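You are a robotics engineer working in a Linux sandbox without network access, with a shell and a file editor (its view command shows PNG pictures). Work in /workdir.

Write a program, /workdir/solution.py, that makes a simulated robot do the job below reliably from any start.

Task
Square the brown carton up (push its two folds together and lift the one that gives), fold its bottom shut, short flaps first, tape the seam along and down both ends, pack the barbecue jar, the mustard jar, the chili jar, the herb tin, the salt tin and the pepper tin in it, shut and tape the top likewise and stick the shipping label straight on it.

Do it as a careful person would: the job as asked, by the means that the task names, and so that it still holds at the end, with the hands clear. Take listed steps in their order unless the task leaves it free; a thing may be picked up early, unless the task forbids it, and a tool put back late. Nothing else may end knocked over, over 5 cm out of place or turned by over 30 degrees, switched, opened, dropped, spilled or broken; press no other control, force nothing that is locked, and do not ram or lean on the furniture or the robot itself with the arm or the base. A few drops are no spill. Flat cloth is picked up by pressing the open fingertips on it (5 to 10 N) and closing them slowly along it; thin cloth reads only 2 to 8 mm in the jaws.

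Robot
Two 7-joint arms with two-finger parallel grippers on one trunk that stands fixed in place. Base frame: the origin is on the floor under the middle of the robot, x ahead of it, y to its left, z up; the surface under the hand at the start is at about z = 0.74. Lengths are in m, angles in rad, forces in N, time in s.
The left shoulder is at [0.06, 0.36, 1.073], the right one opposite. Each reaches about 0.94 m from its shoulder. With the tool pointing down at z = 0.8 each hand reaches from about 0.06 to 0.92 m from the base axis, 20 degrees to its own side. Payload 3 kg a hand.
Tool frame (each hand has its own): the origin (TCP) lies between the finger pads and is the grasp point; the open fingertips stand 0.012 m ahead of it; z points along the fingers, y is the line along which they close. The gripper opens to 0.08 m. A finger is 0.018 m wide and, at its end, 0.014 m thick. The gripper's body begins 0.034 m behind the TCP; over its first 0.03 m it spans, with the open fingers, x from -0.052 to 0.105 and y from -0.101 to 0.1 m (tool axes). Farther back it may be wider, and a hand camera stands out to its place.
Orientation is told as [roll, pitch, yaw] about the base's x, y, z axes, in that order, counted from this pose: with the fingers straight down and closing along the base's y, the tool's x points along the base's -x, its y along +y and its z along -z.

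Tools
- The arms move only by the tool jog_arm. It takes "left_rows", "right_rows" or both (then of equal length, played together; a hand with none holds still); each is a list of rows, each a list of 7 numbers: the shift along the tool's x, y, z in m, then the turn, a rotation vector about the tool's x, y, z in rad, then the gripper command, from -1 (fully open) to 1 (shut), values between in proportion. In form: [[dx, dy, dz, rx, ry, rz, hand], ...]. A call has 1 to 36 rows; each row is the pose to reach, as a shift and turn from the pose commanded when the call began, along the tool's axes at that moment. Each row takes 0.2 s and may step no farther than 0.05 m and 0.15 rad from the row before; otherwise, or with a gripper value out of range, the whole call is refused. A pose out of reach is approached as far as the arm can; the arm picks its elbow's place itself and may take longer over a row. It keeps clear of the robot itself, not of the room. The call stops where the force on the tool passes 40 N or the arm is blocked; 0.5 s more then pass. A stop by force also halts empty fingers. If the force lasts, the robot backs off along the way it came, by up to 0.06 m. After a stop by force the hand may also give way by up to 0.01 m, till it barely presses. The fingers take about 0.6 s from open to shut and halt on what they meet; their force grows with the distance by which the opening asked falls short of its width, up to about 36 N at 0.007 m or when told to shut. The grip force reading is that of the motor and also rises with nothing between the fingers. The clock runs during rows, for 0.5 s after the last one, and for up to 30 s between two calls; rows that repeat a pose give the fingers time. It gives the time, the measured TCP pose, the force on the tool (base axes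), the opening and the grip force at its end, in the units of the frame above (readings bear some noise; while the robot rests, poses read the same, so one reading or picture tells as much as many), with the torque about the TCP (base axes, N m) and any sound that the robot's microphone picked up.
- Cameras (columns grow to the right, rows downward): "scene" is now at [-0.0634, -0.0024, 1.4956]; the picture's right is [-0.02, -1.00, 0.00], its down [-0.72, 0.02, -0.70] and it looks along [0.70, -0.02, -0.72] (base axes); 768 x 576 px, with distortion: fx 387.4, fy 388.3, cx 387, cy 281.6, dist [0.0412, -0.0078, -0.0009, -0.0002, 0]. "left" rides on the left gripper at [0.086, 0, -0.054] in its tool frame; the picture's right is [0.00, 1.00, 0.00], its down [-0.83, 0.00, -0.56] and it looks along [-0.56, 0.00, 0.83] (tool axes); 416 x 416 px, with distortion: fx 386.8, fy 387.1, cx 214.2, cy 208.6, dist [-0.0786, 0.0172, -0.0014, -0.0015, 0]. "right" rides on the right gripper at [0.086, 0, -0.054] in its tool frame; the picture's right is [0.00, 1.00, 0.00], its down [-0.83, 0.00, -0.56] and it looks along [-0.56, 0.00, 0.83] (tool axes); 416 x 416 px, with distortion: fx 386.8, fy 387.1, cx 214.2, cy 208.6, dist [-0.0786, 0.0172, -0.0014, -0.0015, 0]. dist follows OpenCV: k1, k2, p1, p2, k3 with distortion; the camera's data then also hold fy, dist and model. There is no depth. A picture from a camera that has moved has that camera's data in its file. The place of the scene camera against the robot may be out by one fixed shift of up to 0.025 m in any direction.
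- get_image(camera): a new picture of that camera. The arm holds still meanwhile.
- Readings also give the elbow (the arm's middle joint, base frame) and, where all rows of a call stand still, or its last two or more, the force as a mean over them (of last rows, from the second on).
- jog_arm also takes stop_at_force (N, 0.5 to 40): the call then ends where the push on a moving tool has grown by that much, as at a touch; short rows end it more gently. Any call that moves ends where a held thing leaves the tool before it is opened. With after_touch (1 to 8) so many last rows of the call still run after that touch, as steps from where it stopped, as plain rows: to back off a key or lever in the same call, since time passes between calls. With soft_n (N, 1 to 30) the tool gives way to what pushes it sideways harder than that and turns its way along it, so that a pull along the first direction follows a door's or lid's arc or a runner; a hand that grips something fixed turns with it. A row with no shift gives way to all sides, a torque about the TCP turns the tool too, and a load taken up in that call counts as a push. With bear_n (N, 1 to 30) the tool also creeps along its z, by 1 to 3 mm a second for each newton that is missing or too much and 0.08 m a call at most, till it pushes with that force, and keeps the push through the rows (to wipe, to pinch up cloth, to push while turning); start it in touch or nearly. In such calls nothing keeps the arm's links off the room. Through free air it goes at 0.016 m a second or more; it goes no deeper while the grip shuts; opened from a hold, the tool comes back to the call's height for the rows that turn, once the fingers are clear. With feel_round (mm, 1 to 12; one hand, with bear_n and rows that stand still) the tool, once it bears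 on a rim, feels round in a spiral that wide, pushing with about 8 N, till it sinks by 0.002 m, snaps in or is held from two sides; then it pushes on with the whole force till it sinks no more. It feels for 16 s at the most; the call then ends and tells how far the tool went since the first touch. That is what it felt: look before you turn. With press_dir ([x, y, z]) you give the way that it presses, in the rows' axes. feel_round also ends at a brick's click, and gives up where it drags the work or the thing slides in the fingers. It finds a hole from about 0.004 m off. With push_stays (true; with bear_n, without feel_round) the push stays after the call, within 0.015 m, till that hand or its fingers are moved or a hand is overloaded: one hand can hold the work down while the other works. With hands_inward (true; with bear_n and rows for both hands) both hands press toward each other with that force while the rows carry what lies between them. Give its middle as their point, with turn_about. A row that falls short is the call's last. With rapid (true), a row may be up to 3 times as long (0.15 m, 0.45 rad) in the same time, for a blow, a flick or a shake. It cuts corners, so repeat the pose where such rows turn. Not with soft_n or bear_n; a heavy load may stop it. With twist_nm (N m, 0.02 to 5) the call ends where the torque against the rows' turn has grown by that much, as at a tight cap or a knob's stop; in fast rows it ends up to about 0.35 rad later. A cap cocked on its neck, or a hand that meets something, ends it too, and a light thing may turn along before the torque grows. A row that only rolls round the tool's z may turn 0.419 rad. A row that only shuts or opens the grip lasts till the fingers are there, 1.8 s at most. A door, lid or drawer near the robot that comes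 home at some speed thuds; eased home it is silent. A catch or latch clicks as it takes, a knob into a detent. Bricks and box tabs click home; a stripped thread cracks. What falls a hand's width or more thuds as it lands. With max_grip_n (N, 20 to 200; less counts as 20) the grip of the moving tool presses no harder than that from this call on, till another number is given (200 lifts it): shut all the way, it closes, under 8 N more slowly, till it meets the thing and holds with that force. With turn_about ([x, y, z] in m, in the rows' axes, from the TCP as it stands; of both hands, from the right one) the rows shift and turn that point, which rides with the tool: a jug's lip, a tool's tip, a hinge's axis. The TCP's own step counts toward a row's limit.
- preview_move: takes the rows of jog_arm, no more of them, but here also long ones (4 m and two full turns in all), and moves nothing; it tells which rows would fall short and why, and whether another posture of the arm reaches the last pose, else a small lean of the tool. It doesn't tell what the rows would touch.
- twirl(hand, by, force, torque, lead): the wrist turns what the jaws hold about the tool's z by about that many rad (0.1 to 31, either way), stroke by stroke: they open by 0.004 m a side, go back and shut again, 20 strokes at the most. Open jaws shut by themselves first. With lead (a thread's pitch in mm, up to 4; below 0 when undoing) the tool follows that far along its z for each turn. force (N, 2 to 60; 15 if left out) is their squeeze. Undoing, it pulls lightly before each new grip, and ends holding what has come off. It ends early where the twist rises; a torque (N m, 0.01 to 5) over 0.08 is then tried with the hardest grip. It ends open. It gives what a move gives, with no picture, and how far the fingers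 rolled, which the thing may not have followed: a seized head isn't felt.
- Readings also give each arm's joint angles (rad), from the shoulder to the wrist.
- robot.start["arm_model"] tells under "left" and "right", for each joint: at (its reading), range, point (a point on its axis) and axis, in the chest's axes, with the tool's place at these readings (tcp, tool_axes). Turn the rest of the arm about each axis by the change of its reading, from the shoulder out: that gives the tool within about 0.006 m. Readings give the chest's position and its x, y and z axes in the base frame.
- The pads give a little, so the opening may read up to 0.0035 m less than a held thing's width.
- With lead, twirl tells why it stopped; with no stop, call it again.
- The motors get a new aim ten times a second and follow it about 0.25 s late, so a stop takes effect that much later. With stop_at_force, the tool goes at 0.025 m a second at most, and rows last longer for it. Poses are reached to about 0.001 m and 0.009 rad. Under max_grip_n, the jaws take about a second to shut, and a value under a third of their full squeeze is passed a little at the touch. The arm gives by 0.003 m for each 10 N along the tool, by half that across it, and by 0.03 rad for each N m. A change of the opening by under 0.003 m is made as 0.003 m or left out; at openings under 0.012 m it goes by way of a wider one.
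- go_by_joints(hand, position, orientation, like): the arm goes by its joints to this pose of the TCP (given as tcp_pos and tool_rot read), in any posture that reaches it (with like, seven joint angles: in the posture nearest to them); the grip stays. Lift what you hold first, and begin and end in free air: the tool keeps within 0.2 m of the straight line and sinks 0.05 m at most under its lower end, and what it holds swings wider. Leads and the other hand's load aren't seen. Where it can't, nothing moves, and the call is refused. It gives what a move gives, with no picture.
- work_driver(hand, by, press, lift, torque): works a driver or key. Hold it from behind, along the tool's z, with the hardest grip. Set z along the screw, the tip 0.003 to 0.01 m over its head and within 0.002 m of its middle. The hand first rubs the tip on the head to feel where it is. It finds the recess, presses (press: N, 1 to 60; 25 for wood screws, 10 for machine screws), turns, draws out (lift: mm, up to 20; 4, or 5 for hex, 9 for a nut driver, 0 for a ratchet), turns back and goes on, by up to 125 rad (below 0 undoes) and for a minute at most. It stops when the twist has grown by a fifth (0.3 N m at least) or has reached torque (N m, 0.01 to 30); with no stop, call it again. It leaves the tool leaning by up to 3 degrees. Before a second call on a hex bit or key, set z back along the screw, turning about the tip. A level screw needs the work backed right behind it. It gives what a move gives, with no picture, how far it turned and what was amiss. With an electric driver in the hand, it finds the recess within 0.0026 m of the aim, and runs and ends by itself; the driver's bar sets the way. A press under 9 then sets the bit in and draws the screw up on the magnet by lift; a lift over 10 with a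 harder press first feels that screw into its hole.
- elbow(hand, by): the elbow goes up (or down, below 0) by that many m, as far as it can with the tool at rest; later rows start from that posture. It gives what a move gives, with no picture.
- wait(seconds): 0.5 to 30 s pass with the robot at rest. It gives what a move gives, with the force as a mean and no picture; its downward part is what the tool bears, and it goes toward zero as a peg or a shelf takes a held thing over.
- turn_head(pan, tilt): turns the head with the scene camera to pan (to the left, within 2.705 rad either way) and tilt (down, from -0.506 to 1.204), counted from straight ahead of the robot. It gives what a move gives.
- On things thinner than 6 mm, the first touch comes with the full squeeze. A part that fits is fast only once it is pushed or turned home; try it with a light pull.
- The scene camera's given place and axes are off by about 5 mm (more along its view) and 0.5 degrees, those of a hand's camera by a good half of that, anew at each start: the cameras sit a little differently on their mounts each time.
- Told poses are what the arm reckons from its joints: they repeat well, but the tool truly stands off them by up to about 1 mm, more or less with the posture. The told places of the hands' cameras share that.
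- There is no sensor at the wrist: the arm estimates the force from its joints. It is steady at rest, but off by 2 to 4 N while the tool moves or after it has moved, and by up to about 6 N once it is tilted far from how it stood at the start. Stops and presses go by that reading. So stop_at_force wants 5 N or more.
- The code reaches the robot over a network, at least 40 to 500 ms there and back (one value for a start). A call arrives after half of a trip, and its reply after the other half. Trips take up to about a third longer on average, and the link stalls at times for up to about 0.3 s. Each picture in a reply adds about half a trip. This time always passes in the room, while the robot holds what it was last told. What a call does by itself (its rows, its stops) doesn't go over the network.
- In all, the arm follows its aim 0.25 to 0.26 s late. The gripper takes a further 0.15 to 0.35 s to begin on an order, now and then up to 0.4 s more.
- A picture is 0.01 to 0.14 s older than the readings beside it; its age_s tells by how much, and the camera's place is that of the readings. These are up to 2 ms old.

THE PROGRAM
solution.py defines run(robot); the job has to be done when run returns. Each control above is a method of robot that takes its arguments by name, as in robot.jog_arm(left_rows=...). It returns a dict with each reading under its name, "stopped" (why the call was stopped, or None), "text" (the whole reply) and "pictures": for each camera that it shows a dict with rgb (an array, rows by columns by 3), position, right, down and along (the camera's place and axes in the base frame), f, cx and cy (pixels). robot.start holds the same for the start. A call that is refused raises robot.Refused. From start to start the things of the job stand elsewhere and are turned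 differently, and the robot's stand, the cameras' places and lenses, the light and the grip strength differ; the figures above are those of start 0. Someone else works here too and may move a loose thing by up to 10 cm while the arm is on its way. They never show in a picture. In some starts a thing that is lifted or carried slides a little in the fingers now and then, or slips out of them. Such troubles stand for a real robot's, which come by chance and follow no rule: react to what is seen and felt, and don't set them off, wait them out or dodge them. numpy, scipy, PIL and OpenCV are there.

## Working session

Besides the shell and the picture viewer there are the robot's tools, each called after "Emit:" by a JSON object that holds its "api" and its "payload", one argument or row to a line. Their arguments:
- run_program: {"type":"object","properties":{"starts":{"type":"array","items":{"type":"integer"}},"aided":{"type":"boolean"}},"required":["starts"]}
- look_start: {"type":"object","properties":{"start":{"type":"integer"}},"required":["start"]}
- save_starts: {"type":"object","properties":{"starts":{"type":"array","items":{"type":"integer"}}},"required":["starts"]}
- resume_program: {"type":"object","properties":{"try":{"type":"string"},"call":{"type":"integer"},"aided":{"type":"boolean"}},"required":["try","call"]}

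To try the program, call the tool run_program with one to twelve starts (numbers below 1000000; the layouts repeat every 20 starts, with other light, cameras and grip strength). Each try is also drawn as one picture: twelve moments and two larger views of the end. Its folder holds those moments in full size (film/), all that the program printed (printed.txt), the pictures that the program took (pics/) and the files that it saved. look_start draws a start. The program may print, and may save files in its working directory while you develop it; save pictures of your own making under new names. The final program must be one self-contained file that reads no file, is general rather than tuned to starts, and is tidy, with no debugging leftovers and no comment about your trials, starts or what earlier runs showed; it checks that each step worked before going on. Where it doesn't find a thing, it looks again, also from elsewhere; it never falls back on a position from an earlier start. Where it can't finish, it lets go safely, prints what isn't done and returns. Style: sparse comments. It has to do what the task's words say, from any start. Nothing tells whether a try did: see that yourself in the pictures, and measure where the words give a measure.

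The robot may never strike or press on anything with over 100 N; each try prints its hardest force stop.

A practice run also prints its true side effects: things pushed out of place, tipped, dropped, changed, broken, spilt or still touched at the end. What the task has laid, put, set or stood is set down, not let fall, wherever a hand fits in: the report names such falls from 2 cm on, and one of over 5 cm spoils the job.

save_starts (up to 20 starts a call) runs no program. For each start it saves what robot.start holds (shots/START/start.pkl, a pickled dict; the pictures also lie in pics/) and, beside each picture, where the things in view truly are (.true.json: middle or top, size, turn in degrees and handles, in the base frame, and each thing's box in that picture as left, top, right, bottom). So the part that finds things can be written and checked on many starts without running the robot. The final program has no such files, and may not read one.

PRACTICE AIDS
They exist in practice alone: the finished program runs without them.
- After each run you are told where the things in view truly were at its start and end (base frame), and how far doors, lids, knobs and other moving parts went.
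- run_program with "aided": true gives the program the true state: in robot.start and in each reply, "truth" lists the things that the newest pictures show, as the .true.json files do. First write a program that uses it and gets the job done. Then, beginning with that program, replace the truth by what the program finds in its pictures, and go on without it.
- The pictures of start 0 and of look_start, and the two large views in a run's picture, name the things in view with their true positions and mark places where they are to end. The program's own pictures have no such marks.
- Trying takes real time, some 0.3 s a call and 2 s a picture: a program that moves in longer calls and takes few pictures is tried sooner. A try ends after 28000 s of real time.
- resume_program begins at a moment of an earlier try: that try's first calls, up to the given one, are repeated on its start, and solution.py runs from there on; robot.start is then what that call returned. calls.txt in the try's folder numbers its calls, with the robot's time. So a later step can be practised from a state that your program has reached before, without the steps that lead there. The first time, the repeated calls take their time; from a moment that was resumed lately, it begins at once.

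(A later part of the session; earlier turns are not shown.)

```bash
        bot, site = self.bot, self.site
        bot.rise(1.02)
        bot.travel(*(pose[:2] + (OPEN,) for pose in self.over(self.box, 0.2, 0.36)))
        tube = self.eyes.tube(self.box)
        height = 0.135
        ahead = height - HALF_W - CARD
        self.turn_over(tube.at(z=height), vec(site.x + ahead, site.y, TABLE + FLAP + CARD / 2 + WALL / 2),
                       (tube.heading, 0), HALF_L + CARD, (55, -35), 0.21, 0.05)
        self.box = Place(site.x, site.y, 90, UPTURNED)
        bot.travel(*self.hold_short_flaps(self.box, OPEN, 0.15))
        self.box, _ = self.eyes.box(self.box, (0, 0, 0, 0))
        path = [Place(*k, UPTURNED) for k in blend([self.box.key(), site.key()], (0.015, 0.015, 5))]
        bot.go(*self.hold_short_flaps(self.box, 0.04, 0.05))
        bot.go(*self.hold_short_flaps(self.box, 0.04), step=0.02)
        bot.grip(SHUT, SHUT)
        bot.play(dict(zip(HANDS, zip(*(self.hold_short_flaps(box, SHUT) for box in path)))))
        bot.grip(0.03, 0.03)
        self.box = path[-1]

    def hold_short_flaps(self, box, w, up=0.0):
        return [(box.at(s * (HALF_L + CARD / 2), 0, 0.061 + up), axes(-Z, s * box.side), w) for s in (1, -1)]

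    def flip(self):
        self.find_box((90, 90, 90, 90))
        box, site, height = self.box, self.site, 0.104
        self.turn_over(box.at(z=height - box.top), site.at(z=UPTURNED - height), (box.heading, site.heading),
                       HALF_W + CARD, (180, 0), 0.2, 0.07)
        self.box = Place(*site.key(), UPRIGHT)

    # Flaps

    def flare(self, kind):
        bot = self.bot
        keys = [(10, 0.068, 0), (-60, 0.068, 0), (-108, 0.06, 0)]
        arcs = [flap_arc(hinge, keys, inside=True) for hinge in hinges(self.box, kind)]
        bot.rise(self.box.at(z=FLAP + 0.035)[2])
        bot.travel(*(raised(arc[0], 0.05) for arc in arcs))
        bot.go(*(arc[:1] + arc + arc[-1:] * 8 for arc in arcs), step=0.02)
        bot.go(*(raised(arc[-1], 0.12)[0] + n * 0.025 for arc, (_, n) in zip(arcs, hinges(self.box, kind))))

    def fold_short(self, deep):
        bot, pair = self.bot, hinges(self.box, "short")
        arcs = [flap_arc(hinge, [(min(rest, 0) - 3, 0.066, 0), (10, 0.066, 5), (55, 0.062, 10), (deep, 0.052, 15)])
                for hinge, rest in zip(pair, self.flaps[2:])]
        n = min(map(len, arcs))
        arcs = [[arc[k] for k in np.linspace(0, len(arc) - 1, n).round().astype(int)] for arc in arcs]
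        outside = [moved(arc[0], -inward * 0.014) for arc, (_, inward) in zip(arcs, pair)]
        bot.travel(*(raised(pose, 0.05) for pose in outside))
        bot.go(*outside, step=0.02)
        bot.go(*arcs, step=0.02)
        bot.wait(20)
        bot.go(*(flap_arc(hinge, [(deep, 0.052, 15), (45, 0.062, 10)]) for hinge in pair))

    def fold_long(self):
        """The left hand keeps the short flaps down until the right long flap lies on them."""
        bot, box = self.bot, self.box
        pair = hinges(box, "long")
        end = (86, 0.052, 42)
        arcs = [flap_arc(hinge, [(rest - 3, 0.064, 20), (0, 0.064, 30), (40, 0.056, 42), end])
                for hinge, rest in zip(pair, self.flaps[:2])]
        outside = [moved(arc[0], -inward * 0.025) for arc, (_, inward) in zip(arcs, pair)]
        holder = fingers(box.at(0, 0.045, -0.009), -box.side, 10, OPEN)
        bot.travel(raised(holder, 0.1), raised(outside[1], 0.07))
        bot.go(raised(holder, 0.06), outside[1], step=0.025)
        bot.go(holder, step=0.01)
        bot.go(right=arcs[1], step=0.015)
        bot.go([moved(holder, Z * 0.075 + box.side * 0.015), raised(outside[0], 0.08), outside[0]])
        bot.go(arcs[0], step=0.015)
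        bot.wait(5)
        bot.go(*(flap_arc(hinge, [end, (20, 0.058, 42)]) for hinge in pair))

    def shut(self, deep):
        self.fold_short(deep)
        self.find_box((*self.flaps[:2], 60, 60))
        self.fold_long()
        self.find_box((45, 45, 90, 90))

    def shut_bottom(self):
        self.flare("long")
        self.flaps = (-58, -58, 0, 0)
        self.shut(112)

    def open_top(self):
        self.find_box((0, 0, 0, 0))
        self.flare("long")
        self.flare("short")
        self.find_box((-58, -58, -58, -58))
        self.bot.travel(right=(self.box.at(0, -0.27, 0.2), turn(self.box.d, 12) @ axes(-Z, -self.box.side), OPEN))

    def shut_top(self):
        self.find_box(self.flaps)
        self.shut(103)

    # Tape

    def take_gun(self):
        bot = self.bot
        bot.travel(right=(self.gun.at(0.03, 0, 0.24), down(self.gun.heading), 0.06))
        self.gun = self.eyes.gun(self.gun)
        bot.go(right=(self.gun.at(z=GUN_MID + 0.04), down(self.gun.heading)))
        bot.go(right=self.gun.at(z=GUN_MID), stop_at_force=10)
        bot.grip(right=SHUT)
        if not 0.016 < bot.width("right") < 0.028:
            raise Trouble("missed the tape gun")
        bot.go(right=self.gun.at(z=self.box.top + 0.13), step=0.03)

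    def return_gun(self):
        bot = self.bot
        bot.travel(right=(self.gun.at(z=self.box.top + 0.1), down(self.gun.heading)))
        bot.go(right=self.gun.at(z=GUN_MID + 0.018))
        bot.go(right=self.gun.at(z=GUN_MID - 0.002), stop_at_force=8, may_stop=True)
        bot.grip(right=0.06)
        bot.shift(right=Z * 0.25)

    def press_top(self, s, w, force):
        box = self.box
        pose = box.at(s, 0, 0.012), axes(-Z, -box.d), w
        self.bot.travel(raised(pose, 0.1))
        self.bot.go([raised(pose, 0.012)], step=0.015)
        self.bot.go(raised(pose, -0.002), step=0.005)
        self.bot.bear("left", force, stays=True)

    def tape(self):
        bot, box = self.bot, self.box
        end, r = HALF_L + CARD, ROLLER_R
        self.take_gun()
        self.press_top(-0.075, 0.06, 15)
        roller = self.eyes.roller()

        def roll(*keys):
            bot.play({"right": [gun_pose(box, roller, *k) for k in blend(keys, (0.008, 0.006, 3, 2, 23))]})

        def round_edge(s, facing, rise, force):
            return s + r * sin(facing), r * cos(facing), rise, force, facing

        start = (end + r, -0.056, 90, 6, 90)
        over = (end - 0.03, r, 80, 8, 0)
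        before_edge = (0.02 - end, r, 42, 8, 0)
        foot = (-end - r, -0.056, 24, 7, -90)
        bot.travel(right=gun_pose(box, roller, end + r + 0.012, 0.03, 85))
        bot.go(right=gun_pose(box, roller, end + r + 0.012, -0.056, 88), step=0.02)
        bot.go(right=gun_pose(box, roller, *start), step=0.005)
        bot.heard("rip")
        roll(start, round_edge(end, 90, 90, 6))
        laid = [bot.heard("rip")]
        roll(round_edge(end, 90, 90, 6), round_edge(end, 45, 87, 7), round_edge(end, 0, 84, 8), over)
        p = bot.p["left"]
        bot.go([p + Z * 0.03, p + Z * 0.08 + box.side * 0.2])
        roll(over, before_edge)
        laid.append(bot.heard("rip"))
        self.press_top(0.05, 0.075, 20)
        roll(before_edge, round_edge(-end, 0, 38, 8), round_edge(-end, -45, 31, 7), round_edge(-end, -90, 26, 7))
        bot.heard("rip")
        roll(round_edge(-end, -90, 26, 7), foot)
        laid.append(bot.heard("rip"))
        pose, cut = foot, False
        for rise in (46, 52, 57, 62):
            tilted = (*foot[:2], rise, 5, -90)
            roll(pose, tilted)
            pose, cut = tilted, bot.heard("snap")
            if cut:
                break
        print("tape", laid, cut, rise)
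        p = bot.p["right"]
        bot.go(right=[p - box.d * 0.025, p - box.d * 0.025 - box.side * 0.05 + Z * 0.11], step=0.025)
        bot.shift(left=Z * 0.1)
        self.return_gun()

    # Label

    def stick_label(self):
        bot = self.bot
        self.find_box((90, 90, 90, 90))
        box = self.box
        bot.travel(right=(self.label.at(-0.06, 0, FEEDER + 0.17), down(self.label.heading), 0.06))
        label = self.eyes.label(self.label, FEEDER)
        edge = label_pose(label.at(0.007 - LABEL_L / 2, 0, FEEDER + 0.011), label.heading, 42, 0.04)
        bot.travel(right=moved(edge, Z * 0.08 - label.d * 0.04))
        bot.go(right=[moved(edge, -label.d * 0.04)] * 2 + [edge], step=0.015)
        bot.go(right=[(None, None, w) for w in (0.03, 0.02, 0.01, SHUT, SHUT)])
        bot.go(right=[edge[0] + Z * z - label.d * back for z, back in ((0.02, 0.005), (0.06, 0.01), (0.2, 0.02))], step=0.01)

        lane = -0.043
        far = box.at(LABEL_L / 2 - 0.01, lane)

        def laying(up, pitch, r=0.112):
            return label_pose(far + r * (Z * sin(up) - box.d * cos(up)) - Z * 0.001, box.heading, pitch, SHUT)

        pin = fingers(far - box.d * 0.02 + Z * 0.003, -box.d, 15)
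        bot.travel(moved(pin, Z * 0.1 + box.d * 0.05), raised(laying(54, 42), 0.04))
        bot.go(right=[laying(54, 42), laying(40, 42), laying(24, 47, 0.11)], step=0.008)
        bot.go(raised(pin, 0.015))
        bot.go(pin, step=0.005)
        bot.bear("left", 10, stays=True)
        bot.grip(right=0.012)
        bot.shift(right=-box.d * 0.025, step=0.003)
        bot.shift(right=Z * 0.1 - box.d * 0.03 - box.side * 0.1)
        self.park_right()
        dabs = []
        for s in np.arange(0.011, LABEL_L, 0.0185):
            pose = fingers(far - box.d * s, -box.d, 0, 0.025)
            dabs += [raised(pose, 0.012), raised(pose, -0.003), raised(pose, -0.003), raised(pose, 0.012)]
        bot.go([raised(pin, 0.015)] + dabs, step=0.008)
        self.find_box((90, 90, 90, 90))

    def park_right(self):
        self.bot.travel(right=(vec(0.35, -0.45, 1.1), down()))
E
cat > 90_run.py <<'E'


def run(robot):
    job = Job(robot)
    for name, step in job.steps():
        step()
E
cat > 99_dev.py <<'E'


# ---- practice overlay ----
import pickle, traceback, types, copy
DEV = types.SimpleNamespace(calls=0, truth={}, log=[], shots=[], step="", f=None)
np.set_printoptions(precision=3, suppress=True, linewidth=220)


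def say(*a):
    print(*a, file=DEV.f); DEV.f.flush()


_call = Bot.call
def call(self, name, **kw):
    DEV.calls += 1
    rep = _call(self, name, **kw)
    if name == "get_image":
        for t in rep.get("truth") or []:
            DEV.truth[t["name"]] = dict(t, call=DEV.calls)
        pic = {k: v for k, v in rep["pictures"][kw["camera"]].items()}
        DEV.shots.append(dict(step=DEV.step, call=DEV.calls, cam=kw["camera"], pic=pic, truth=rep.get("truth"),
                              read={k: v for k, v in self.last.items() if k.startswith(("left_", "right_"))}))
        return rep
    fr = [f for f in traceback.extract_stack() if f.filename == __file__ or "solution" in f.filename]
    where = ">".join("%s:%d" % (f.name, f.lineno) for f in fr if f.name in Job.__dict__)[-40:]
    line = "%4d %6.1f %-40s" % (DEV.calls, self.last["clock"], where)
    for h in HANDS:
        if h + "_rows" in kw or kw.get("hand") == h or name == "wait":
            line += " | %s %s F%s w%.4f q%s" % (h[0], self.pos(h), np.round(self.force(h)).astype(int), self.width(h), np.round(self.joints(h), 1))
    extra = [l for l in rep["text"].splitlines() if not l.startswith(("left_", "right_", "clock", "chest", "head", "stops so far")) and "joints allow" not in l]
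    say(line.replace("  ", " "), *(" >> " + e[:170] for e in extra))
    return rep
Bot.call = call


def tr(name):
    return DEV.truth.get(name)


def true_flaps():
    return " ".join("%s=%g" % ("".join(w[0] for w in n.split()[2:]), t["now"]) for n, t in sorted(DEV.truth.items()) if "now" in t and DEV.calls - t["call"] < 2)


class TrueEyes:
    def __init__(self, bot):
        self.bot = bot

    def shoot(self, what, guess, *cams):
        for c in cams:
            self.bot.call("get_image", camera=c)
            DEV.shots[-1].update(what=what, guess=guess)

    def true_flat(self):
        t = tr("brown carton"); h = t["yaw"] + 90
        front = Place(*t["centre"][:2], h)
        return Place(*front.at(0, -0.085)[:2], h)

    def true_gun(self):
        t = tr("red tape gun")
        return Place(*Place(*t["handles"][0][:2], t["yaw"]).at(0.04)[:2], t["yaw"])

    def true_label(self):
        t = tr("shipping label")
        return Place(*t["centre"][:2], t["yaw"] + 90)

    def survey(self):
        self.shoot("survey", None, "scene")
        flat = self.true_flat()
        self.edge = getattr(self, "edge", flat.x - 0.21); self.left = getattr(self, "left", flat.y + 0.62)
        return types.SimpleNamespace(items={n: np.array(tr(n)["centre"][:2]) for n in ITEMS}, flat=flat, gun=self.true_gun(), label=self.true_label(), near_edge=self.edge)

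    def bare(self, p):
        return (p[:, 0] > self.edge + 0.07) & (p[:, 1] < self.left - 0.04) & (p[:, 0] < self.edge + 0.6)

    def flat(self, guess):
        self.shoot("flat", guess.key(), *HANDS)
        f = self.true_flat(); say("   flat", np.array(guess.key()), np.array(f.key()), true_flaps())
        return f

    def tube(self, guess):
        self.shoot("tube", guess.key(), *HANDS)
        t = tr("brown carton"); f = Place(*t["centre"][:2], t["yaw"] + 90)
        say("   tube", np.array(guess.key()), np.array(f.key()), true_flaps())
        return f

    def box(self, guess, flaps, cams=HANDS):
        self.shoot("box", (guess.key(), guess.top, flaps), *cams)
        t = tr("brown carton inside"); h = (t["yaw"] - guess.heading + 90) % 180 - 90 + guess.heading
        f = Place(*t["top"][:2], h, guess.top)
        say("   box", np.array(guess.key()), np.array(f.key()), "z", t["top"][2], "tilt", (tr("brown carton") or {}).get("tilt"), true_flaps())
        return f, flaps

    def item(self, name, near, base=0.0):
        self.shoot("item", (name, tuple(near), base), "left")
        t = tr(name); say("   item", name, np.array(near), t["centre"], t["tilt"], "old" if t["call"] != DEV.calls else "")
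        return np.array(t["centre"][:2])

    def gun(self, guess):
        self.shoot("gun", guess.key(), "right")
        g = self.true_gun(); say("   gun", np.array(guess.key()), np.array(g.key()))
        return g

    def roller(self):
        self.shoot("roller", None, "right")
        t = tr("red tape gun")
        say("   held gun", self.bot.rot("right").T @ (np.array(t["centre"]) - self.bot.pos("right")))
        return ROLLER

    def label(self, guess, z):
        self.shoot("label", (guess.key(), z), "right")
        return self.true_label()


if TRUE_EYES:
    Eyes = TrueEyes


def freeze(job):
    def plain(o):
        return {k: (("Place", v.x, v.y, v.heading, v.top) if isinstance(v, Place) else v) for k, v in vars(o).items() if k not in ("bot", "eyes", "robot", "arm", "last")}
    return pickle.dumps(dict(job=plain(job), eyes=plain(job.eyes), bot=plain(job.bot), arm={h: vars(a) for h, a in job.bot.arm.items()}, truth=DEV.truth, calls=DEV.calls))


def thaw(job, blob):
    d = pickle.loads(blob)
    for o, n in ((job, "job"), (job.eyes, "eyes"), (job.bot, "bot")):
        for k, v in d[n].items():
            setattr(o, k, Place(*v[1:]) if isinstance(v, tuple) and len(v) == 5 and v[0] == "Place" else v)
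    for h in HANDS:
        vars(job.bot.arm[h]).update(d["arm"][h])
    DEV.truth, DEV.calls = d["truth"], d["calls"]


def run(robot):
    DEV.f = open("log.txt", "w")
    if RESUME:
        robot.start.setdefault("arm_model", pickle.loads(RESUME)["model"])
        for k in ("chest position", "chest axes"):
            robot.start.setdefault(k, pickle.loads(RESUME)[k])
    job = Job(robot)
    states, first = {}, 0
    keep = {"model": robot.start["arm_model"], **{k: robot.start[k] for k in ("chest position", "chest axes")}}
    if RESUME:
        d = pickle.loads(RESUME); first = d["index"]; thaw(job, d["state"])
    try:
        for i, (name, step) in enumerate(job.steps()):
            if i < first:
                continue
            states[i] = dict(index=i, state=freeze(job), calls=DEV.calls, **keep)
            if i > LAST:
                break
            DEV.step = name; say("=== %d %s (after call %d)" % (i, name, DEV.calls))
            step()
        print("END", DEV.step)
    except Exception as e:
        say(traceback.format_exc()); print("FAILED in", DEV.step, repr(e)[:200])
        try:
            for c in ("scene", "left", "right"):
                job.bot.call("get_image", camera=c)
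            say("   ", true_flaps())
        except Exception:
            pass
    pickle.dump(states, open("states.pkl", "wb"))
    for s in DEV.shots:
        s["pic"]["rgb"] = cv2.imencode(".png", np.asarray(s["pic"]["rgb"], np.uint8))[1].tobytes()
    pickle.dump(DEV.shots, open("shots.pkl", "wb"))
E
cat > ../build.py <<'E'
#!/usr/bin/env python3
"""build.py [final] [-t] [-r RUN:STEP] [-l LAST] [-x extra.py]"""
import argparse,glob,pickle,py_compile
ap=argparse.ArgumentParser(); ap.add_argument('final',nargs='?'); ap.add_argument('-t',action='store_true'); ap.add_argument('-r'); ap.add_argument('-l',type=int,default=99); ap.add_argument('-x')
a=ap.parse_args()
src=''.join(open(f).read() for f in sorted(glob.glob('/workdir/src/[0-9]*.py')) if 'dev' not in f)
if not a.final:
    blob=None
    if a.r:
        r,i=a.r.split(':'); d=glob.glob('/workdir/runs/%s_*'%r)[0]
        st=pickle.load(open(d+'/states.pkl','rb'))[int(i)]; blob=pickle.dumps(st); print('resume',d.split('/')[-1],'call',st['calls'])
    src+='\n\nTRUE_EYES=%r\nLAST=%d\nRESUME=%r\n'%(a.t,a.l,blob)+open('/workdir/src/99_dev.py').read()
    if a.x: src+=open(a.x).read()
open('/workdir/solution.py','w').write(src); py_compile.compile('/workdir/solution.py',doraise=True)
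E
chmod +x ../build.py; cd ..; ./build.py -t
cat > tools/fake.py <<'E'
"""kinematic dry run of solution.py (true eyes)"""
import sys,pickle,json,glob,os,numpy as np
s=int(sys.argv[1]); g={'__file__':'solution.py'}; exec(compile(open('/workdir/solution.py').read(),'solution.py','exec'),g)
S=pickle.load(open('/workdir/shots/%d/start.pkl'%s,'rb')); T={}
for k in (s,4):
    for f in glob.glob('/workdir/shots/%d/pics/*.true.json'%k):
        d=json.load(open(f))
        for t in (d if isinstance(d,list) else d.get('things',d)): T.setdefault(t['name'],t)
Rot=g['Rotation']; D=g['TOOL_DOWN']
class R:
    Refused=ValueError
    def __init__(s):
        s.start=S; s.st=dict(S); s.arm={h:g['Arm'](S,h) for h in g['HANDS']}; s.st['stopped']=None
    def jog_arm(s,**kw):
        txt=[]
        for h in g['HANDS']:
            rows=kw.get(h+'_rows')
            if not rows: continue
            p0=np.array(s.st[h+'_tcp_pos']); R0=Rot.from_euler('xyz',s.st[h+'_tool_rot']).as_matrix()@D; q=np.array(s.st[h+'_joint angles']); pp,Rp=p0,R0; worst=0
            for r in rows:
                p=p0+R0@r[:3]; R=R0@Rot.from_rotvec(r[3:6]).as_matrix()
                assert np.linalg.norm(p-pp)<=0.05 and np.linalg.norm(g['rotvec'](Rp.T@R))<=0.15,(h,np.linalg.norm(p-pp),np.linalg.norm(g['rotvec'](Rp.T@R)))
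                q,e=s.arm[h].solve(p,R,q,15); worst=max(worst,e); pp,Rp=p,R
            if worst>2e-3: txt.append('IK %s %.3f'%(h,worst))
            w=(1-r[6])*0.04
            s.st.update({h+'_tcp_pos':p,h+'_tool_rot':Rot.from_matrix(R@D).as_euler('xyz'),h+'_joint angles':q,h+'_grip_width':w if w>0 else 0.05 if h=='left' else 0.022}); n=len(rows)
        s.st['clock']+=0.2*n+0.7; s.st['text']='\n'.join(txt+['heard: rip, snap'][:0]); return dict(s.st)
    def wait(s,seconds): s.st['clock']+=seconds; s.st['text']=''; return dict(s.st)
    def get_image(s,camera): return dict(s.st,truth=list(T.values()),pictures={camera:{'rgb':np.zeros((2,2,3))}})
E_=g['TrueEyes']
E_.flat=lambda s,x:x; E_.tube=lambda s,x:x; E_.box=lambda s,x,f,c=None:(x,f); E_.item=lambda s,n,p,b=0:p
os.makedirs('/tmp/fake',exist_ok=True); os.chdir('/tmp/fake'); g['run'](R())
E
python3 tools/fake.py 4; grep -c . /tmp/fake/log.txt; grep "===\|IK\|Error\|File" /tmp/fake/log.txt | cut -c1-250; tail -1 /tmp/fake/log.txt | cut -c1-50
```

```text
tape [False, False, False] False 62
tape [False, False, False] False 62
END stick the label on
299
=== 0 find the things (after call 0)
=== 1 clear the work place (after call 3)
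 23  34.4 clear_site:506>set_aside:492>pick:472  | l [ 0.772 -0.035 0.96 ] F[0 0 0] w0.0760 q[ 0.5 1.3 0.1 0.2 -0.1 1.6 0.5]  >> IK left 0.012
 24  35.7 clear_site:506>set_aside:492>pick:475  | l [ 0.772 -0.035 0.84 ] F[0 0 0] w0.0760 q[ 0.5 1.3 0.  0.5 -0.  1.3 0.5]  >> IK left 0.009
 25  36.6 clear_site:506>set_aside:492>pick:476  | l [ 0.772 -0.035 0.809] F[0 0 0] w0.0760 q[ 0.5 1.5 0.  0.3 -0.  1.4 0.5]  >> IK left 0.008
 26  37.7 clear_site:506>set_aside:492>pick:477  | l [ 0.772 -0.035 0.809] F[0 0 0] w0.0500 q[ 0.5 1.4 0.  0.4 -0.  1.3 0.5]  >> IK left 0.008
 27  42.2 clear_site:506>set_aside:498       | l [0.79 0.37 0.899] F[0 0 0] w0.0500 q[-0.3 1.5 -1.4 0.1 1.5 1.8 0.1]  >> IK left 0.302
 28  43.5 lear_site:506>set_aside:499>set_down:485 | l [0.79 0.37 0.827] F[0 0 0] w0.0500 q[-0.5 1.6 -1.5 0.1 1.5 1.7 0.2]  >> IK left 0.451
 29  44.4 lear_site:506>set_aside:499>set_down:486 | l [0.79 0.37 0.806] F[0 0 0] w0.0500 q[-0.6 1.7 -1.5 0.1 1.5 1.7 0.3]  >> IK left 0.590
 30  45.5 lear_site:506>set_aside:499>set_down:487 | l [0.79 0.37 0.806] F[0 0 0] w0.0590 q[-0.1 1.7 -0.4 0.1 0.4 1.7 0. ]  >> IK left 0.961
 31  47.2 lear_site:506>set_aside:499>set_down:488 | l [0.79 0.37 0.96] F[0 0 0] w0.0590 q[-0.2 1.5 -1.1 0.1 1.2 1.9 0.1]  >> IK left 0.257
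=== 2 square the carton up (after call 31)
 32  50.9 square:537>drag:529           | l [0.585 0.06 0.92 ] F[0 0 0] w0.0300 q[ 0.5 1.7 -0.1 0.1 0.2 2.4 -1. ] | r [ 0.585 -0.16  0.923] F[0 0 0] w0.0300 q[ 0.6 0.2 -0.2 2.2 0.1 0.7 -1.3]  >> IK left 0.722
 33  52.4 square:537>drag:530           | l [0.585 0.06 0.772] F[0 0 0] w0.0300 q[ 0.5 1.7 -0.  0.1 0.  2. -1.1] | r [ 0.585 -0.16  0.775] F[0 0 0] w0.0300 q[ 0.5 0.6 -0.1 2.1 0.2 0.4 -1.3]  >> IK left 0.325
 34  56.5 square:537>drag:531           | l [0.57 0.097 0.76 ] F[0 0 0] w0.0300 q[ 0.5 1.7 -0.  0.1 0.  2.1 -1.1] | r [ 0.57 -0.123 0.763] F[0 0 0] w0.0300 q[ 0.6 0.6 -0.1 2.1 0.2 0.4 -1.3]  >> IK left 0.237
 35  58.6 square:537>drag:533>find_flat:409    | l [0.57 0.097 1.  ] F[0 0 0] w0.0300 q[ 0.5 1.7 -0.  0.1 0.1 2.6 -1.1] | r [ 0.57 -0.123 1.  ] F[0 0 0] w0.0300 q[ 0.6 0.1 -0.2 2.1 0.  0.9 -1.2]  >> IK left 0.441
 36  63.5 square:537>drag:533>find_flat:410    | l [0.42 0.127 1.07 ] F[0 0 0] w0.0400 q[-0.1 1.7 -0.4 0.1 1.1 2.7 0.9] | r [ 0.42 -0.153 1.07 ] F[0 0 0] w0.0400 q[ 0.6 -0.4 -0.1 2.5 -0.  1.1 0.5]  >> IK left 0.589
 37  70.0 square:545                | l [0.57 0.212 0.913] F[0 0 0] w0.0500 q[ 0.1 1.7 -0.2 0.1 0.3 2.5 -1.2] | r [ 0.57 -0.238 0.916] F[0 0 0] w0.0500 q[ 0.6 0.2 -0.3 2.3 -0.1 0.7 -1.2]  >> IK left 0.549
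 38  71.5 square:546                | l [0.57 0.212 0.773] F[0 0 0] w0.0500 q[ 0.3 1.7 -0.  0.1 0.  2.2 -1.3] | r [ 0.57 -0.238 0.776] F[0 0 0] w0.0500 q[ 0.5 0.5 -0.2 2.3 -0.1 0.4 -1.2]  >> IK left 0.366
 39  72.8 square:547                | l [0.57 0.212 0.753] F[0 0 0] w0.0500 q[ 0.3 1.7 -0.  0.1 0.  2.2 -1.3] | r [ 0.57 -0.238 0.756] F[0 0 0] w0.0500 q[ 0.5 0.6 -0.2 2.2 -0.  0.4 -1.2]  >> IK left 0.281
 40  75.3 square:548                | l [0.57 0.186 0.753] F[0 0 0] w0.0500 q[ 0.3 1.7 -0.  0.1 0.  2.2 -1.2] | r [ 0.57 -0.212 0.756] F[0 0 0] w0.0500 q[ 0.6 0.6 -0.2 2.2 -0.  0.4 -1.2]  >> IK left 0.271
 41  83.2 square:550                | l [0.57 0.125 0.757] F[0 0 0] w0.0500 q[ 0.1 1.7 -0.1 0.1 0.6 2. -1.2] | r [ 0.57 -0.133 0.923] F[0 0 0] w0.0500 q[ 1.  0.5 -0.4 1.8 -0.5 1.4 -0.8]  >> IK left 0.264
 42  84.3 square:550                | l [0.57 0.134 0.757] F[0 0 0] w0.0500 q[ 0.1 1.7 -0.1 0.1 0.6 2. -1.2] | r [ 0.57 -0.115 0.92 ] F[0 0 0] w0.0500 q[ 1.  0.6 -0.4 1.8 -0.5 1.4 -0.7]  >> IK left 0.264
 44  88.5 square:553                | l [0.57 0.354 0.997] F[0 0 0] w0.0500 q[-0.4 1.7 -0.4 0.1 0.8 2.6 -0.5]  >> IK left 0.488
=== 3 stand the carton on its head (after call 49)
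 50 126.8 stand_up:589               | l [0.57 0.354 1.02 ] F[0 0 0] w0.0500 q[-0.4 1.7 -0.5 0.1 0.9 2.6 -0.5]  >> IK left 0.512
 51 131.9 stand_up:590               | l [0.57 0.162 1.1 ] F[0 0 0] w0.0800 q[-0.3 1.7 -0.6 0.1 1.2 2.6 -0.8] | r [ 0.57 -0.238 1.1 ] F[0 0 0] w0.0800 q[ 0.8 -0.1 -0.5 2.1 -0.1 1.1 -1.3]  >> IK left 0.612
 52 136.6 stand_up:594>turn_over:578        | l [0.569 0.12 1.076] F[0 0 0] w0.0500 q[ 0.  1.7 -0.  0.1 1.6 1.8 1.1] | r [ 0.569 -0.196 1.076] F[0 0 0] w0.0500 q[ 0.6 0.1 -0.7 2.3 1.6 1.6 -0.2]  >> IK left 0.564
 53 138.3 stand_up:594>turn_over:579        | l [0.569 0.12 0.876] F[0 0 0] w0.0500 q[ 0.  1.7 -0.  0.1 1.5 1.8 0.7] | r [ 0.569 -0.196 0.876] F[0 0 0] w0.0500 q[ 0.5 0.7 -0.6 2.2 1.8 1.8 -0.6]  >> IK left 0.334
 54 140.6 stand_up:594>turn_over:580>carry:567   | l [0.569 0.091 0.876] F[0 0 0] w0.0500 q[ 0.1 1.7 -0.  0.1 1.5 1.7 0.7] | r [ 0.569 -0.167 0.876] F[0 0 0] w0.0500 q[ 0.5 0.6 -0.5 2.2 1.8 1.7 -0.5]  >> IK left 0.271
 55 146.9 stand_up:594>turn_over:581>carry:567   | l [0.617 0.099 0.889] F[0 0 0] w0.0500 q[ 0.1 1.7 -0.  0.1 1.5 1.8 2. ] | r [ 0.617 -0.159 0.889] F[0 0 0] w0.0500 q[ 0.5 0.7 -0.5 1.9 1.6 1.8 1.2]  >> IK left 0.290
 56 148.6 stand_up:594>turn_over:583>carry:567   | l [0.617 0.099 0.875] F[0 0 0] w0.0500 q[ 0.1 1.7 -0.  0.1 1.5 1.8 2. ] | r [ 0.617 -0.159 0.875] F[0 0 0] w0.0500 q[ 0.5 0.8 -0.5 1.9 1.7 1.8 1.1]  >> IK left 0.174
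 57 150.9 stand_up:594>turn_over:584>carry:567   | l [0.617 0.128 0.877] F[0 0 0] w0.0500 q[-0.  1.7 -0.  0.1 1.5 1.9 2. ] | r [ 0.617 -0.188 0.877] F[0 0 0] w0.0500 q[ 0.4 0.8 -0.5 1.9 1.6 1.8 1.1]  >> IK left 0.176
 58 152.6 stand_up:594>turn_over:585        | l [0.617 0.128 1.077] F[0 0 0] w0.0500 q[ 0.  1.7 -0.  0.1 1.6 1.9 2. ] | r [ 0.617 -0.188 1.077] F[0 0 0] w0.0500 q[ 0.5 0.4 -0.7 2.  1.5 1.8 1.4]  >> IK left 0.234
 59 160.5 stand_up:597               | l [0.57 0.092 1.141] F[0 0 0] w0.0800 q[-0.3 1.7 -0.8 0.1 1.4 2.5 1. ] | r [ 0.572 -0.154 1.137] F[0 0 0] w0.0800 q[ 0.8 0. -0.4 1.9 0.1 1.3 -2.5]  >> IK left 0.682
 60 161.6 stand_up:597               | l [0.57 0.092 1.141] F[0 0 0] w0.0800 q[-0.3 1.7 -0.7 0.1 1.4 2.5 1. ] | r [ 0.57 -0.152 1.141] F[0 0 0] w0.0800 q[ 0.8 -0. -0.4 1.9 -0.  1.2 -2.7]  >> IK left 0.675
 61 162.9 stand_up:600               | l [0.57 0.092 1.041] F[0 0 0] w0.0400 q[-0.1 1.7 -0.6 0.1 1.1 2.5 0.8] | r [ 0.57 -0.152 1.041] F[0 0 0] w0.0400 q[ 0.8 0. -0.4 2.1 0.  1. -2.8]  >> IK left 0.633
 62 164.2 stand_up:601               | l [0.57 0.092 0.991] F[0 0 0] w0.0400 q[ 0.1 1.7 -0.5 0.1 0.8 2.5 0.8] | r [ 0.57 -0.152 0.991] F[0 0 0] w0.0400 q[ 0.8 0.1 -0.4 2.2 0.1 0.9 -2.8]  >> IK left 0.525
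 63 165.3 stand_up:602               | l [0.57 0.092 0.991] F[0 0 0] w0.0500 q[ 0.1 1.7 -0.5 0.1 0.8 2.5 0.7] | r [ 0.57 -0.152 0.991] F[0 0 0] w0.0220 q[ 0.8 0.1 -0.4 2.2 0.1 0.9 -2.8]  >> IK left 0.472
 64 168.8 stand_up:603               | l [0.684 0.014 0.991] F[0 0 0] w0.0500 q[ 0.3 1.4 -1.2 0.1 1.3 1.9 -0.6] | r [ 0.456 -0.074 0.991] F[0 0 0] w0.0220 q[ 0.9 -0.1 -0.3 2.4 -0.  0.8 -1.3]  >> IK left 0.785
 65 169.9 stand_up:604               | l [0.684 0.014 0.991] F[0 0 0] w0.0300 q[ 0.2 1.4 -1.4 0.1 1.5 1.9 -0.6] | r [ 0.456 -0.074 0.991] F[0 0 0] w0.0300 q[ 0.9 -0.1 -0.3 2.4 -0.  0.8 -1.3]  >> IK left 0.288
=== 4 fold the bottom shut (after call 65)
 66 171.0 shut_bottom:666>flare:623        | l [0.684 0.014 1.048] F[0 0 0] w0.0300 q[ 0.3 1.3 -1.5 0.1 1.5 1.9 -0.6] | r [ 0.456 -0.074 1.048] F[0 0 0] w0.0300 q[ 0.9 -0.2 -0.3 2.3 -0.1 1. -1.3]  >> IK left 0.243
 67 173.1 shut_bottom:666>flare:624        | l [0.547 0.03 1.052] F[0 0 0] w0.0500 q[ 0.1 1.7 -0.7 0.1 1.1 2.5 -0.2] | r [ 0.593 -0.09  1.052] F[0 0 0] w0.0220 q[ 0.8 0.2 -0.4 1.9 0.1 1.1 -1.5]  >> IK left 0.763
 68 180.2 shut_bottom:666>flare:625        | l [0.519 0.103 0.921] F[0 0 0] w0.0500 q[ 0.4 1.7 -0.1 0.1 0.2 2.5 -0.6] | r [ 0.621 -0.163 0.921] F[0 0 0] w0.0220 q[ 0.7 0.4 -0.4 2.  0.2 0.8 -1.7]  >> IK left 0.561
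 69 181.7 shut_bottom:666>flare:626        | l [0.528 0.08 1.041] F[0 0 0] w0.0500 q[ 0.1 1.7 -0.5 0.1 0.9 2.6 -0.3] | r [ 0.612 -0.14  1.041] F[0 0 0] w0.0220 q[ 0.8 0.2 -0.4 1.9 0.1 1. -1.6]  >> IK left 0.511
 70 187.4 shut_bottom:668>shut:660>fold_short:635 | l [0.711 0.024 1.049] F[0 0 0] w0.0500 q[ 0.4 1.3 -1.5 0.1 1.5 1.9 -2.3] | r [ 0.429 -0.084 1.049] F[0 0 0] w0.0220 q[ 0.9 -0.2 -0.2 2.4 -0.1 1.  0.3]  >> IK left 0.506
 71 188.7 shut_bottom:668>shut:660>fold_short:636 | l [0.711 0.024 0.999] F[0 0 0] w0.0500 q[ 0.3 1.4 -1.5 0.1 1.6 1.9 -2.2] | r [ 0.429 -0.084 0.999] F[0 0 0] w0.0220 q[ 0.9 -0.2 -0.3 2.5 -0.1 0.8 0.3]  >> IK left 0.179
 72 193.8 shut_bottom:668>shut:660>fold_short:637 | l [ 0.636 -0.004 0.922] F[0 0 0] w0.0500 q[ 0.2 1.6 -1.3 0.1 1.6 2. -2.1] | r [ 0.504 -0.056 0.922] F[0 0 0] w0.0220 q[ 0.9 0.1 -0.3 2.4 -0.1 0.3 0.3]  >> IK left 0.385
 74 217.1 shut_bottom:668>shut:660>fold_short:639 | l [0.649 0.  0.983] F[0 0 0] w0.0500 q[ 0.2 1.4 -1.3 0.1 1.6 2. -2.1] | r [ 0.491 -0.06  0.983] F[0 0 0] w0.0220 q[ 0.9 -0. -0.3 2.4 -0.1 0.6 0.3]  >> IK left 0.365
 75 218.2 shut_bottom:668>shut:661>find_box:417  | l [0.649 0.  1.048] F[0 0 0] w0.0500 q[ 0.4 1.3 -1.3 0.1 1.6 2.1 -2.1] | r [ 0.491 -0.06  1.048] F[0 0 0] w0.0220 q[ 0.9 -0.1 -0.3 2.3 -0.1 0.8 0.3]  >> IK left 0.221
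 76 221.3 shut_bottom:668>shut:661>find_box:418  | l [0.511 0.124 1.146] F[0 0 0] w0.0800 q[-0.2 1.7 -0.6 0.1 1.3 2.7 -0.3] | r [ 0.629 -0.184 1.146] F[0 0 0] w0.0800 q[ 0.8 0.1 -0.5 1.7 0.1 1.3 -1.7]  >> IK left 0.630
 77 226.6 shut_bottom:668>shut:662>fold_long:650  | l [0.553 0.014 1.032] F[0 0 0] w0.0800 q[ 0.2 1.7 -0.5 0.1 0.9 2.4 -0.3] | r [ 0.638 -0.207 1.022] F[0 0 0] w0.0220 q[ 0.6 0.3 -0.5 1.9 0.5 1.2 -2. ]  >> IK left 0.595
 78 227.9 shut_bottom:668>shut:662>fold_long:651  | l [0.553 0.014 0.992] F[0 0 0] w0.0800 q[ 0.3 1.7 -0.4 0.1 0.7 2.4 -0.4] | r [ 0.638 -0.207 0.952] F[0 0 0] w0.0220 q[ 0.6 0.4 -0.5 1.9 0.6 1. -2.1]  >> IK left 0.497
 79 229.8 shut_bottom:668>shut:662>fold_long:652  | l [0.553 0.014 0.932] F[0 0 0] w0.0800 q[ 0.4 1.7 -0.2 0.1 0.4 2.3 -0.5]  >> IK left 0.458
 81 238.6 shut_bottom:668>shut:662>fold_long:654  | l [0.502 0.147 0.952] F[0 0 0] w0.0500 q[-0.  1.7 -0.2 0.1 0.9 2.4 -0.6]  >> IK left 0.530
 82 244.9 shut_bottom:668>shut:662>fold_long:655  | l [0.555 0.008 0.947] F[0 0 0] w0.0500 q[ 0.2 1.7 -0.2 0.1 0.8 2. -0.5]  >> IK left 0.492
 84 253.0 shut_bottom:668>shut:662>fold_long:657  | l [0.541 0.045 0.991] F[0 0 0] w0.0500 q[ 0.1 1.7 -0.2 0.1 0.9 2.1 -0.5] | r [ 0.599 -0.105 0.991] F[0 0 0] w0.0220 q[ 0.6 0.3 -0.4 1.9 0.9 1.2 -2.2]  >> IK left 0.479
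 85 254.1 shut_bottom:668>shut:663>find_box:417  | l [0.541 0.045 1.048] F[0 0 0] w0.0500 q[ 0.1 1.7 -0.2 0.1 1.  2.2 -0.4] | r [ 0.599 -0.105 1.048] F[0 0 0] w0.0220 q[ 0.6 0.2 -0.4 1.9 0.9 1.3 -2.1]  >> IK left 0.519
 86 258.4 shut_bottom:668>shut:663>find_box:418  | l [0.511 0.124 1.146] F[0 0 0] w0.0800 q[-0.2 1.7 -0.6 0.1 1.3 2.7 -0.3] | r [ 0.629 -0.184 1.146] F[0 0 0] w0.0800 q[ 0.7 0.1 -0.4 1.7 0.1 1.3 -1.7]  >> IK left 0.644
=== 5 tape the bottom (after call 86)
 93 273.4 tape:714>press_top:705          | l [ 0.5  -0.057 1.042] F[0 0 0] w0.0600 q[ 0.2 1.7 -0.7 0.1 1.1 2.4 1.5]  >> IK left 0.595
 94 275.3 tape:714>press_top:706          | l [ 0.5  -0.057 0.954] F[0 0 0] w0.0600 q[ 0.5 1.7 -0.4 0.1 0.6 2.4 1.3]  >> IK left 0.555
 95 276.6 tape:714>press_top:707          | l [ 0.5  -0.057 0.94 ] F[0 0 0] w0.0600 q[ 0.6 1.7 -0.3 0.1 0.4 2.4 1.2]  >> IK left 0.407
 96 278.1 tape:714>press_top:708          | l [ 0.5  -0.057 0.94 ] F[0 0 0] w0.0600 q[ 0.7 1.7 -0.2 0.1 0.2 2.4 1.2]  >> IK left 0.385
 103 292.3 tape:735                 | l [0.428 0.13 1.02 ] F[0 0 0] w0.0600 q[-0.  1.7 -0.4 0.1 1.  2.7 1.2]  >> IK left 0.552
 105 302.9 tape:738>press_top:705          | l [ 0.617 -0.012 1.042] F[0 0 0] w0.0750 q[-0.  1.4 -1.3 0.1 1.6 2.1 1.2]  >> IK left 0.518
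 106 304.8 tape:738>press_top:706          | l [ 0.617 -0.012 0.954] F[0 0 0] w0.0750 q[ 0.2 1.7 -0.6 0.1 0.9 2.3 1.2]  >> IK left 0.818
 107 306.1 tape:738>press_top:707          | l [ 0.617 -0.012 0.94 ] F[0 0 0] w0.0750 q[ 0.2 1.7 -0.8 0.1 1.  2.2 1.2]  >> IK left 0.469
 108 307.6 tape:738>press_top:708          | l [ 0.617 -0.012 0.94 ] F[0 0 0] w0.0750 q[ 0.2 1.7 -0.8 0.1 1.  2.2 1.2]  >> IK left 0.455
 116 321.6 tape:753                 | l [ 0.617 -0.012 1.04 ] F[0 0 0] w0.0750 q[-0.3 1.7 -1.1 0.1 1.6 2.2 1.4]  >> IK left 0.722
=== 6 turn the carton upright (after call 121)
 122 332.0 flip:611>find_box:417          | l [ 0.617 -0.012 1.048] F[0 0 0] w0.0750 q[-0.2 1.7 -0.6 0.1 1.2 2.4 1.4] | r [ 0.534 -0.387 1.048] F[0 0 0] w0.0600 q[ 0.5 -0.2 -0.5 2.3 -0.1 1. -0.1]  >> IK left 0.706
 123 338.3 flip:611>find_box:418          | l [0.511 0.124 1.146] F[0 0 0] w0.0800 q[-0.2 1.7 -0.6 0.1 1.3 2.7 -0.3] | r [ 0.629 -0.184 1.146] F[0 0 0] w0.0800 q[ 0.7 0.1 -0.4 1.7 0.  1.3 -1.7]  >> IK left 0.645
 124 344.2 flip:613>turn_over:578          | l [0.526 0.085 1.046] F[0 0 0] w0.0700 q[ 0.  1.7 -0.1 0.1 1.4 1.8 -0.8] | r [ 0.614 -0.145 1.046] F[0 0 0] w0.0700 q[ 0.3 0.5 -0.3 1.8 1.3 1.8 -2.3]  >> IK left 0.587
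 125 346.1 flip:613>turn_over:579          | l [0.526 0.085 0.846] F[0 0 0] w0.0700 q[ 0.1 1.7 -0.1 0.1 1.3 1.6 -1.1] | r [ 0.614 -0.145 0.846] F[0 0 0] w0.0700 q[ 0.2 0.8 -0.2 1.7 1.3 1.7 -2.6]  >> IK left 0.447
 126 348.4 flip:613>turn_over:580>carry:567     | l [0.536 0.058 0.846] F[0 0 0] w0.0700 q[ 0.1 1.7 -0.1 0.1 1.3 1.5 -1.1] | r [ 0.604 -0.118 0.846] F[0 0 0] w0.0700 q[ 0.3 0.8 -0.2 1.7 1.3 1.7 -2.6]  >> IK left 0.365
 127 356.3 flip:613>turn_over:581>carry:567     | l [0.536 0.058 0.942] F[0 0 0] w0.0700 q[ 0.1 1.7 -0.1 0.1 1.3 1.6 1.9] | r [ 0.603 -0.118 0.942] F[0 0 0] w0.0700 q[ 0.4 0.6 -0.3 1.9 1.4 1.7 0.3]  >> IK left 0.419
 128 359.4 flip:613>turn_over:581>carry:567     | l [0.536 0.058 0.84 ] F[0 0 0] w0.0700 q[ 0.1 1.7 -0.1 0.1 1.3 1.5 2. ] | r [ 0.604 -0.118 0.84 ] F[0 0 0] w0.0700 q[ 0.3 0.8 -0.3 1.7 1.4 1.7 0.5]  >> IK left 0.408
 129 361.1 flip:613>turn_over:583>carry:567     | l [0.536 0.058 0.826] F[0 0 0] w0.0700 q[ 0.1 1.7 -0.1 0.1 1.3 1.5 2. ] | r [ 0.604 -0.118 0.826] F[0 0 0] w0.0700 q[ 0.3 0.9 -0.3 1.7 1.4 1.7 0.5]  >> IK left 0.352
 130 363.4 flip:613>turn_over:584>carry:567     | l [0.526 0.085 0.828] F[0 0 0] w0.0700 q[ 0.1 1.7 -0.1 0.1 1.3 1.6 2. ] | r [ 0.614 -0.145 0.828] F[0 0 0] w0.0700 q[ 0.3 0.9 -0.3 1.7 1.4 1.7 0.5]  >> IK left 0.362
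 131 365.3 flip:613>turn_over:585          | l [0.526 0.085 1.028] F[0 0 0] w0.0700 q[ 0.  1.7 -0.1 0.1 1.4 1.7 2. ] | r [ 0.614 -0.145 1.028] F[0 0 0] w0.0700 q[ 0.4 0.5 -0.4 1.8 1.3 1.8 0.8]  >> IK left 0.408
=== 7 open the top flaps (after call 131)
 132 371.6 open_top:671>find_box:418        | l [0.511 0.124 1.063] F[0 0 0] w0.0800 q[-0.1 1.7 -0.5 0.1 1.1 2.6 -0.3] | r [ 0.629 -0.184 1.063] F[0 0 0] w0.0800 q[ 0.6 0.2 -0.3 1.9 0.1 1.1 -1.7]  >> IK left 0.566
 133 376.5 open_top:672>flare:624          | l [0.547 0.03 0.97 ] F[0 0 0] w0.0500 q[ 0.3 1.7 -0.5 0.1 0.7 2.4 -0.4] | r [ 0.593 -0.09  0.97 ] F[0 0 0] w0.0220 q[ 0.7 0.3 -0.2 2.  0.1 0.9 -1.5]  >> IK left 0.526
 134 383.6 open_top:672>flare:625          | l [0.519 0.103 0.839] F[0 0 0] w0.0500 q[ 0.5 1.7 -0.  0.1 0.  2.4 -0.7] | r [ 0.621 -0.163 0.839] F[0 0 0] w0.0220 q[ 0.6 0.5 -0.2 2.  0.2 0.6 -1.7]  >> IK left 0.425
 135 385.1 open_top:672>flare:626          | l [0.528 0.08 0.959] F[0 0 0] w0.0500 q[ 0.5 1.7 -0.  0.1 0.  2.6 -0.6] | r [ 0.612 -0.14  0.959] F[0 0 0] w0.0220 q[ 0.6 0.3 -0.3 2.  0.1 0.9 -1.6]  >> IK left 0.418
 136 386.0 open_top:673>flare:623          | l [0.528 0.08 0.965] F[0 0 0] w0.0500 q[ 0.5 1.7 -0.  0.1 0.1 2.6 -0.6] | r [ 0.612 -0.14  0.965] F[0 0 0] w0.0220 q[ 0.6 0.3 -0.3 2.  0.1 0.9 -1.6]  >> IK left 0.424
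 137 390.9 open_top:673>flare:624          | l [0.663 0.006 0.967] F[0 0 0] w0.0500 q[-0.  1.5 -1.4 0.1 1.6 2. -2. ] | r [ 0.477 -0.066 0.967] F[0 0 0] w0.0220 q[ 0.9 0. -0.3 2.3 0.  0.8 0.2]  >> IK left 0.496
 138 398.0 open_top:673>flare:625          | l [0.736 0.034 0.835] F[0 0 0] w0.0500 q[ 0.3 1.6 -1.6 0.1 1.6 1.6 -2.3] | r [ 0.404 -0.094 0.835] F[0 0 0] w0.0220 q[ 0.9 0.2 -0.3 2.6 0.1 0.4 0.2]  >> IK left 0.850
 139 399.5 open_top:673>flare:626          | l [0.713 0.025 0.955] F[0 0 0] w0.0500 q[ 0.3 1.4 -1.5 0.1 1.6 1.8 -2.2] | r [ 0.427 -0.085 0.955] F[0 0 0] w0.0220 q[ 1. -0.1 -0.3 2.5 -0.  0.7 0.3]  >> IK left 0.229
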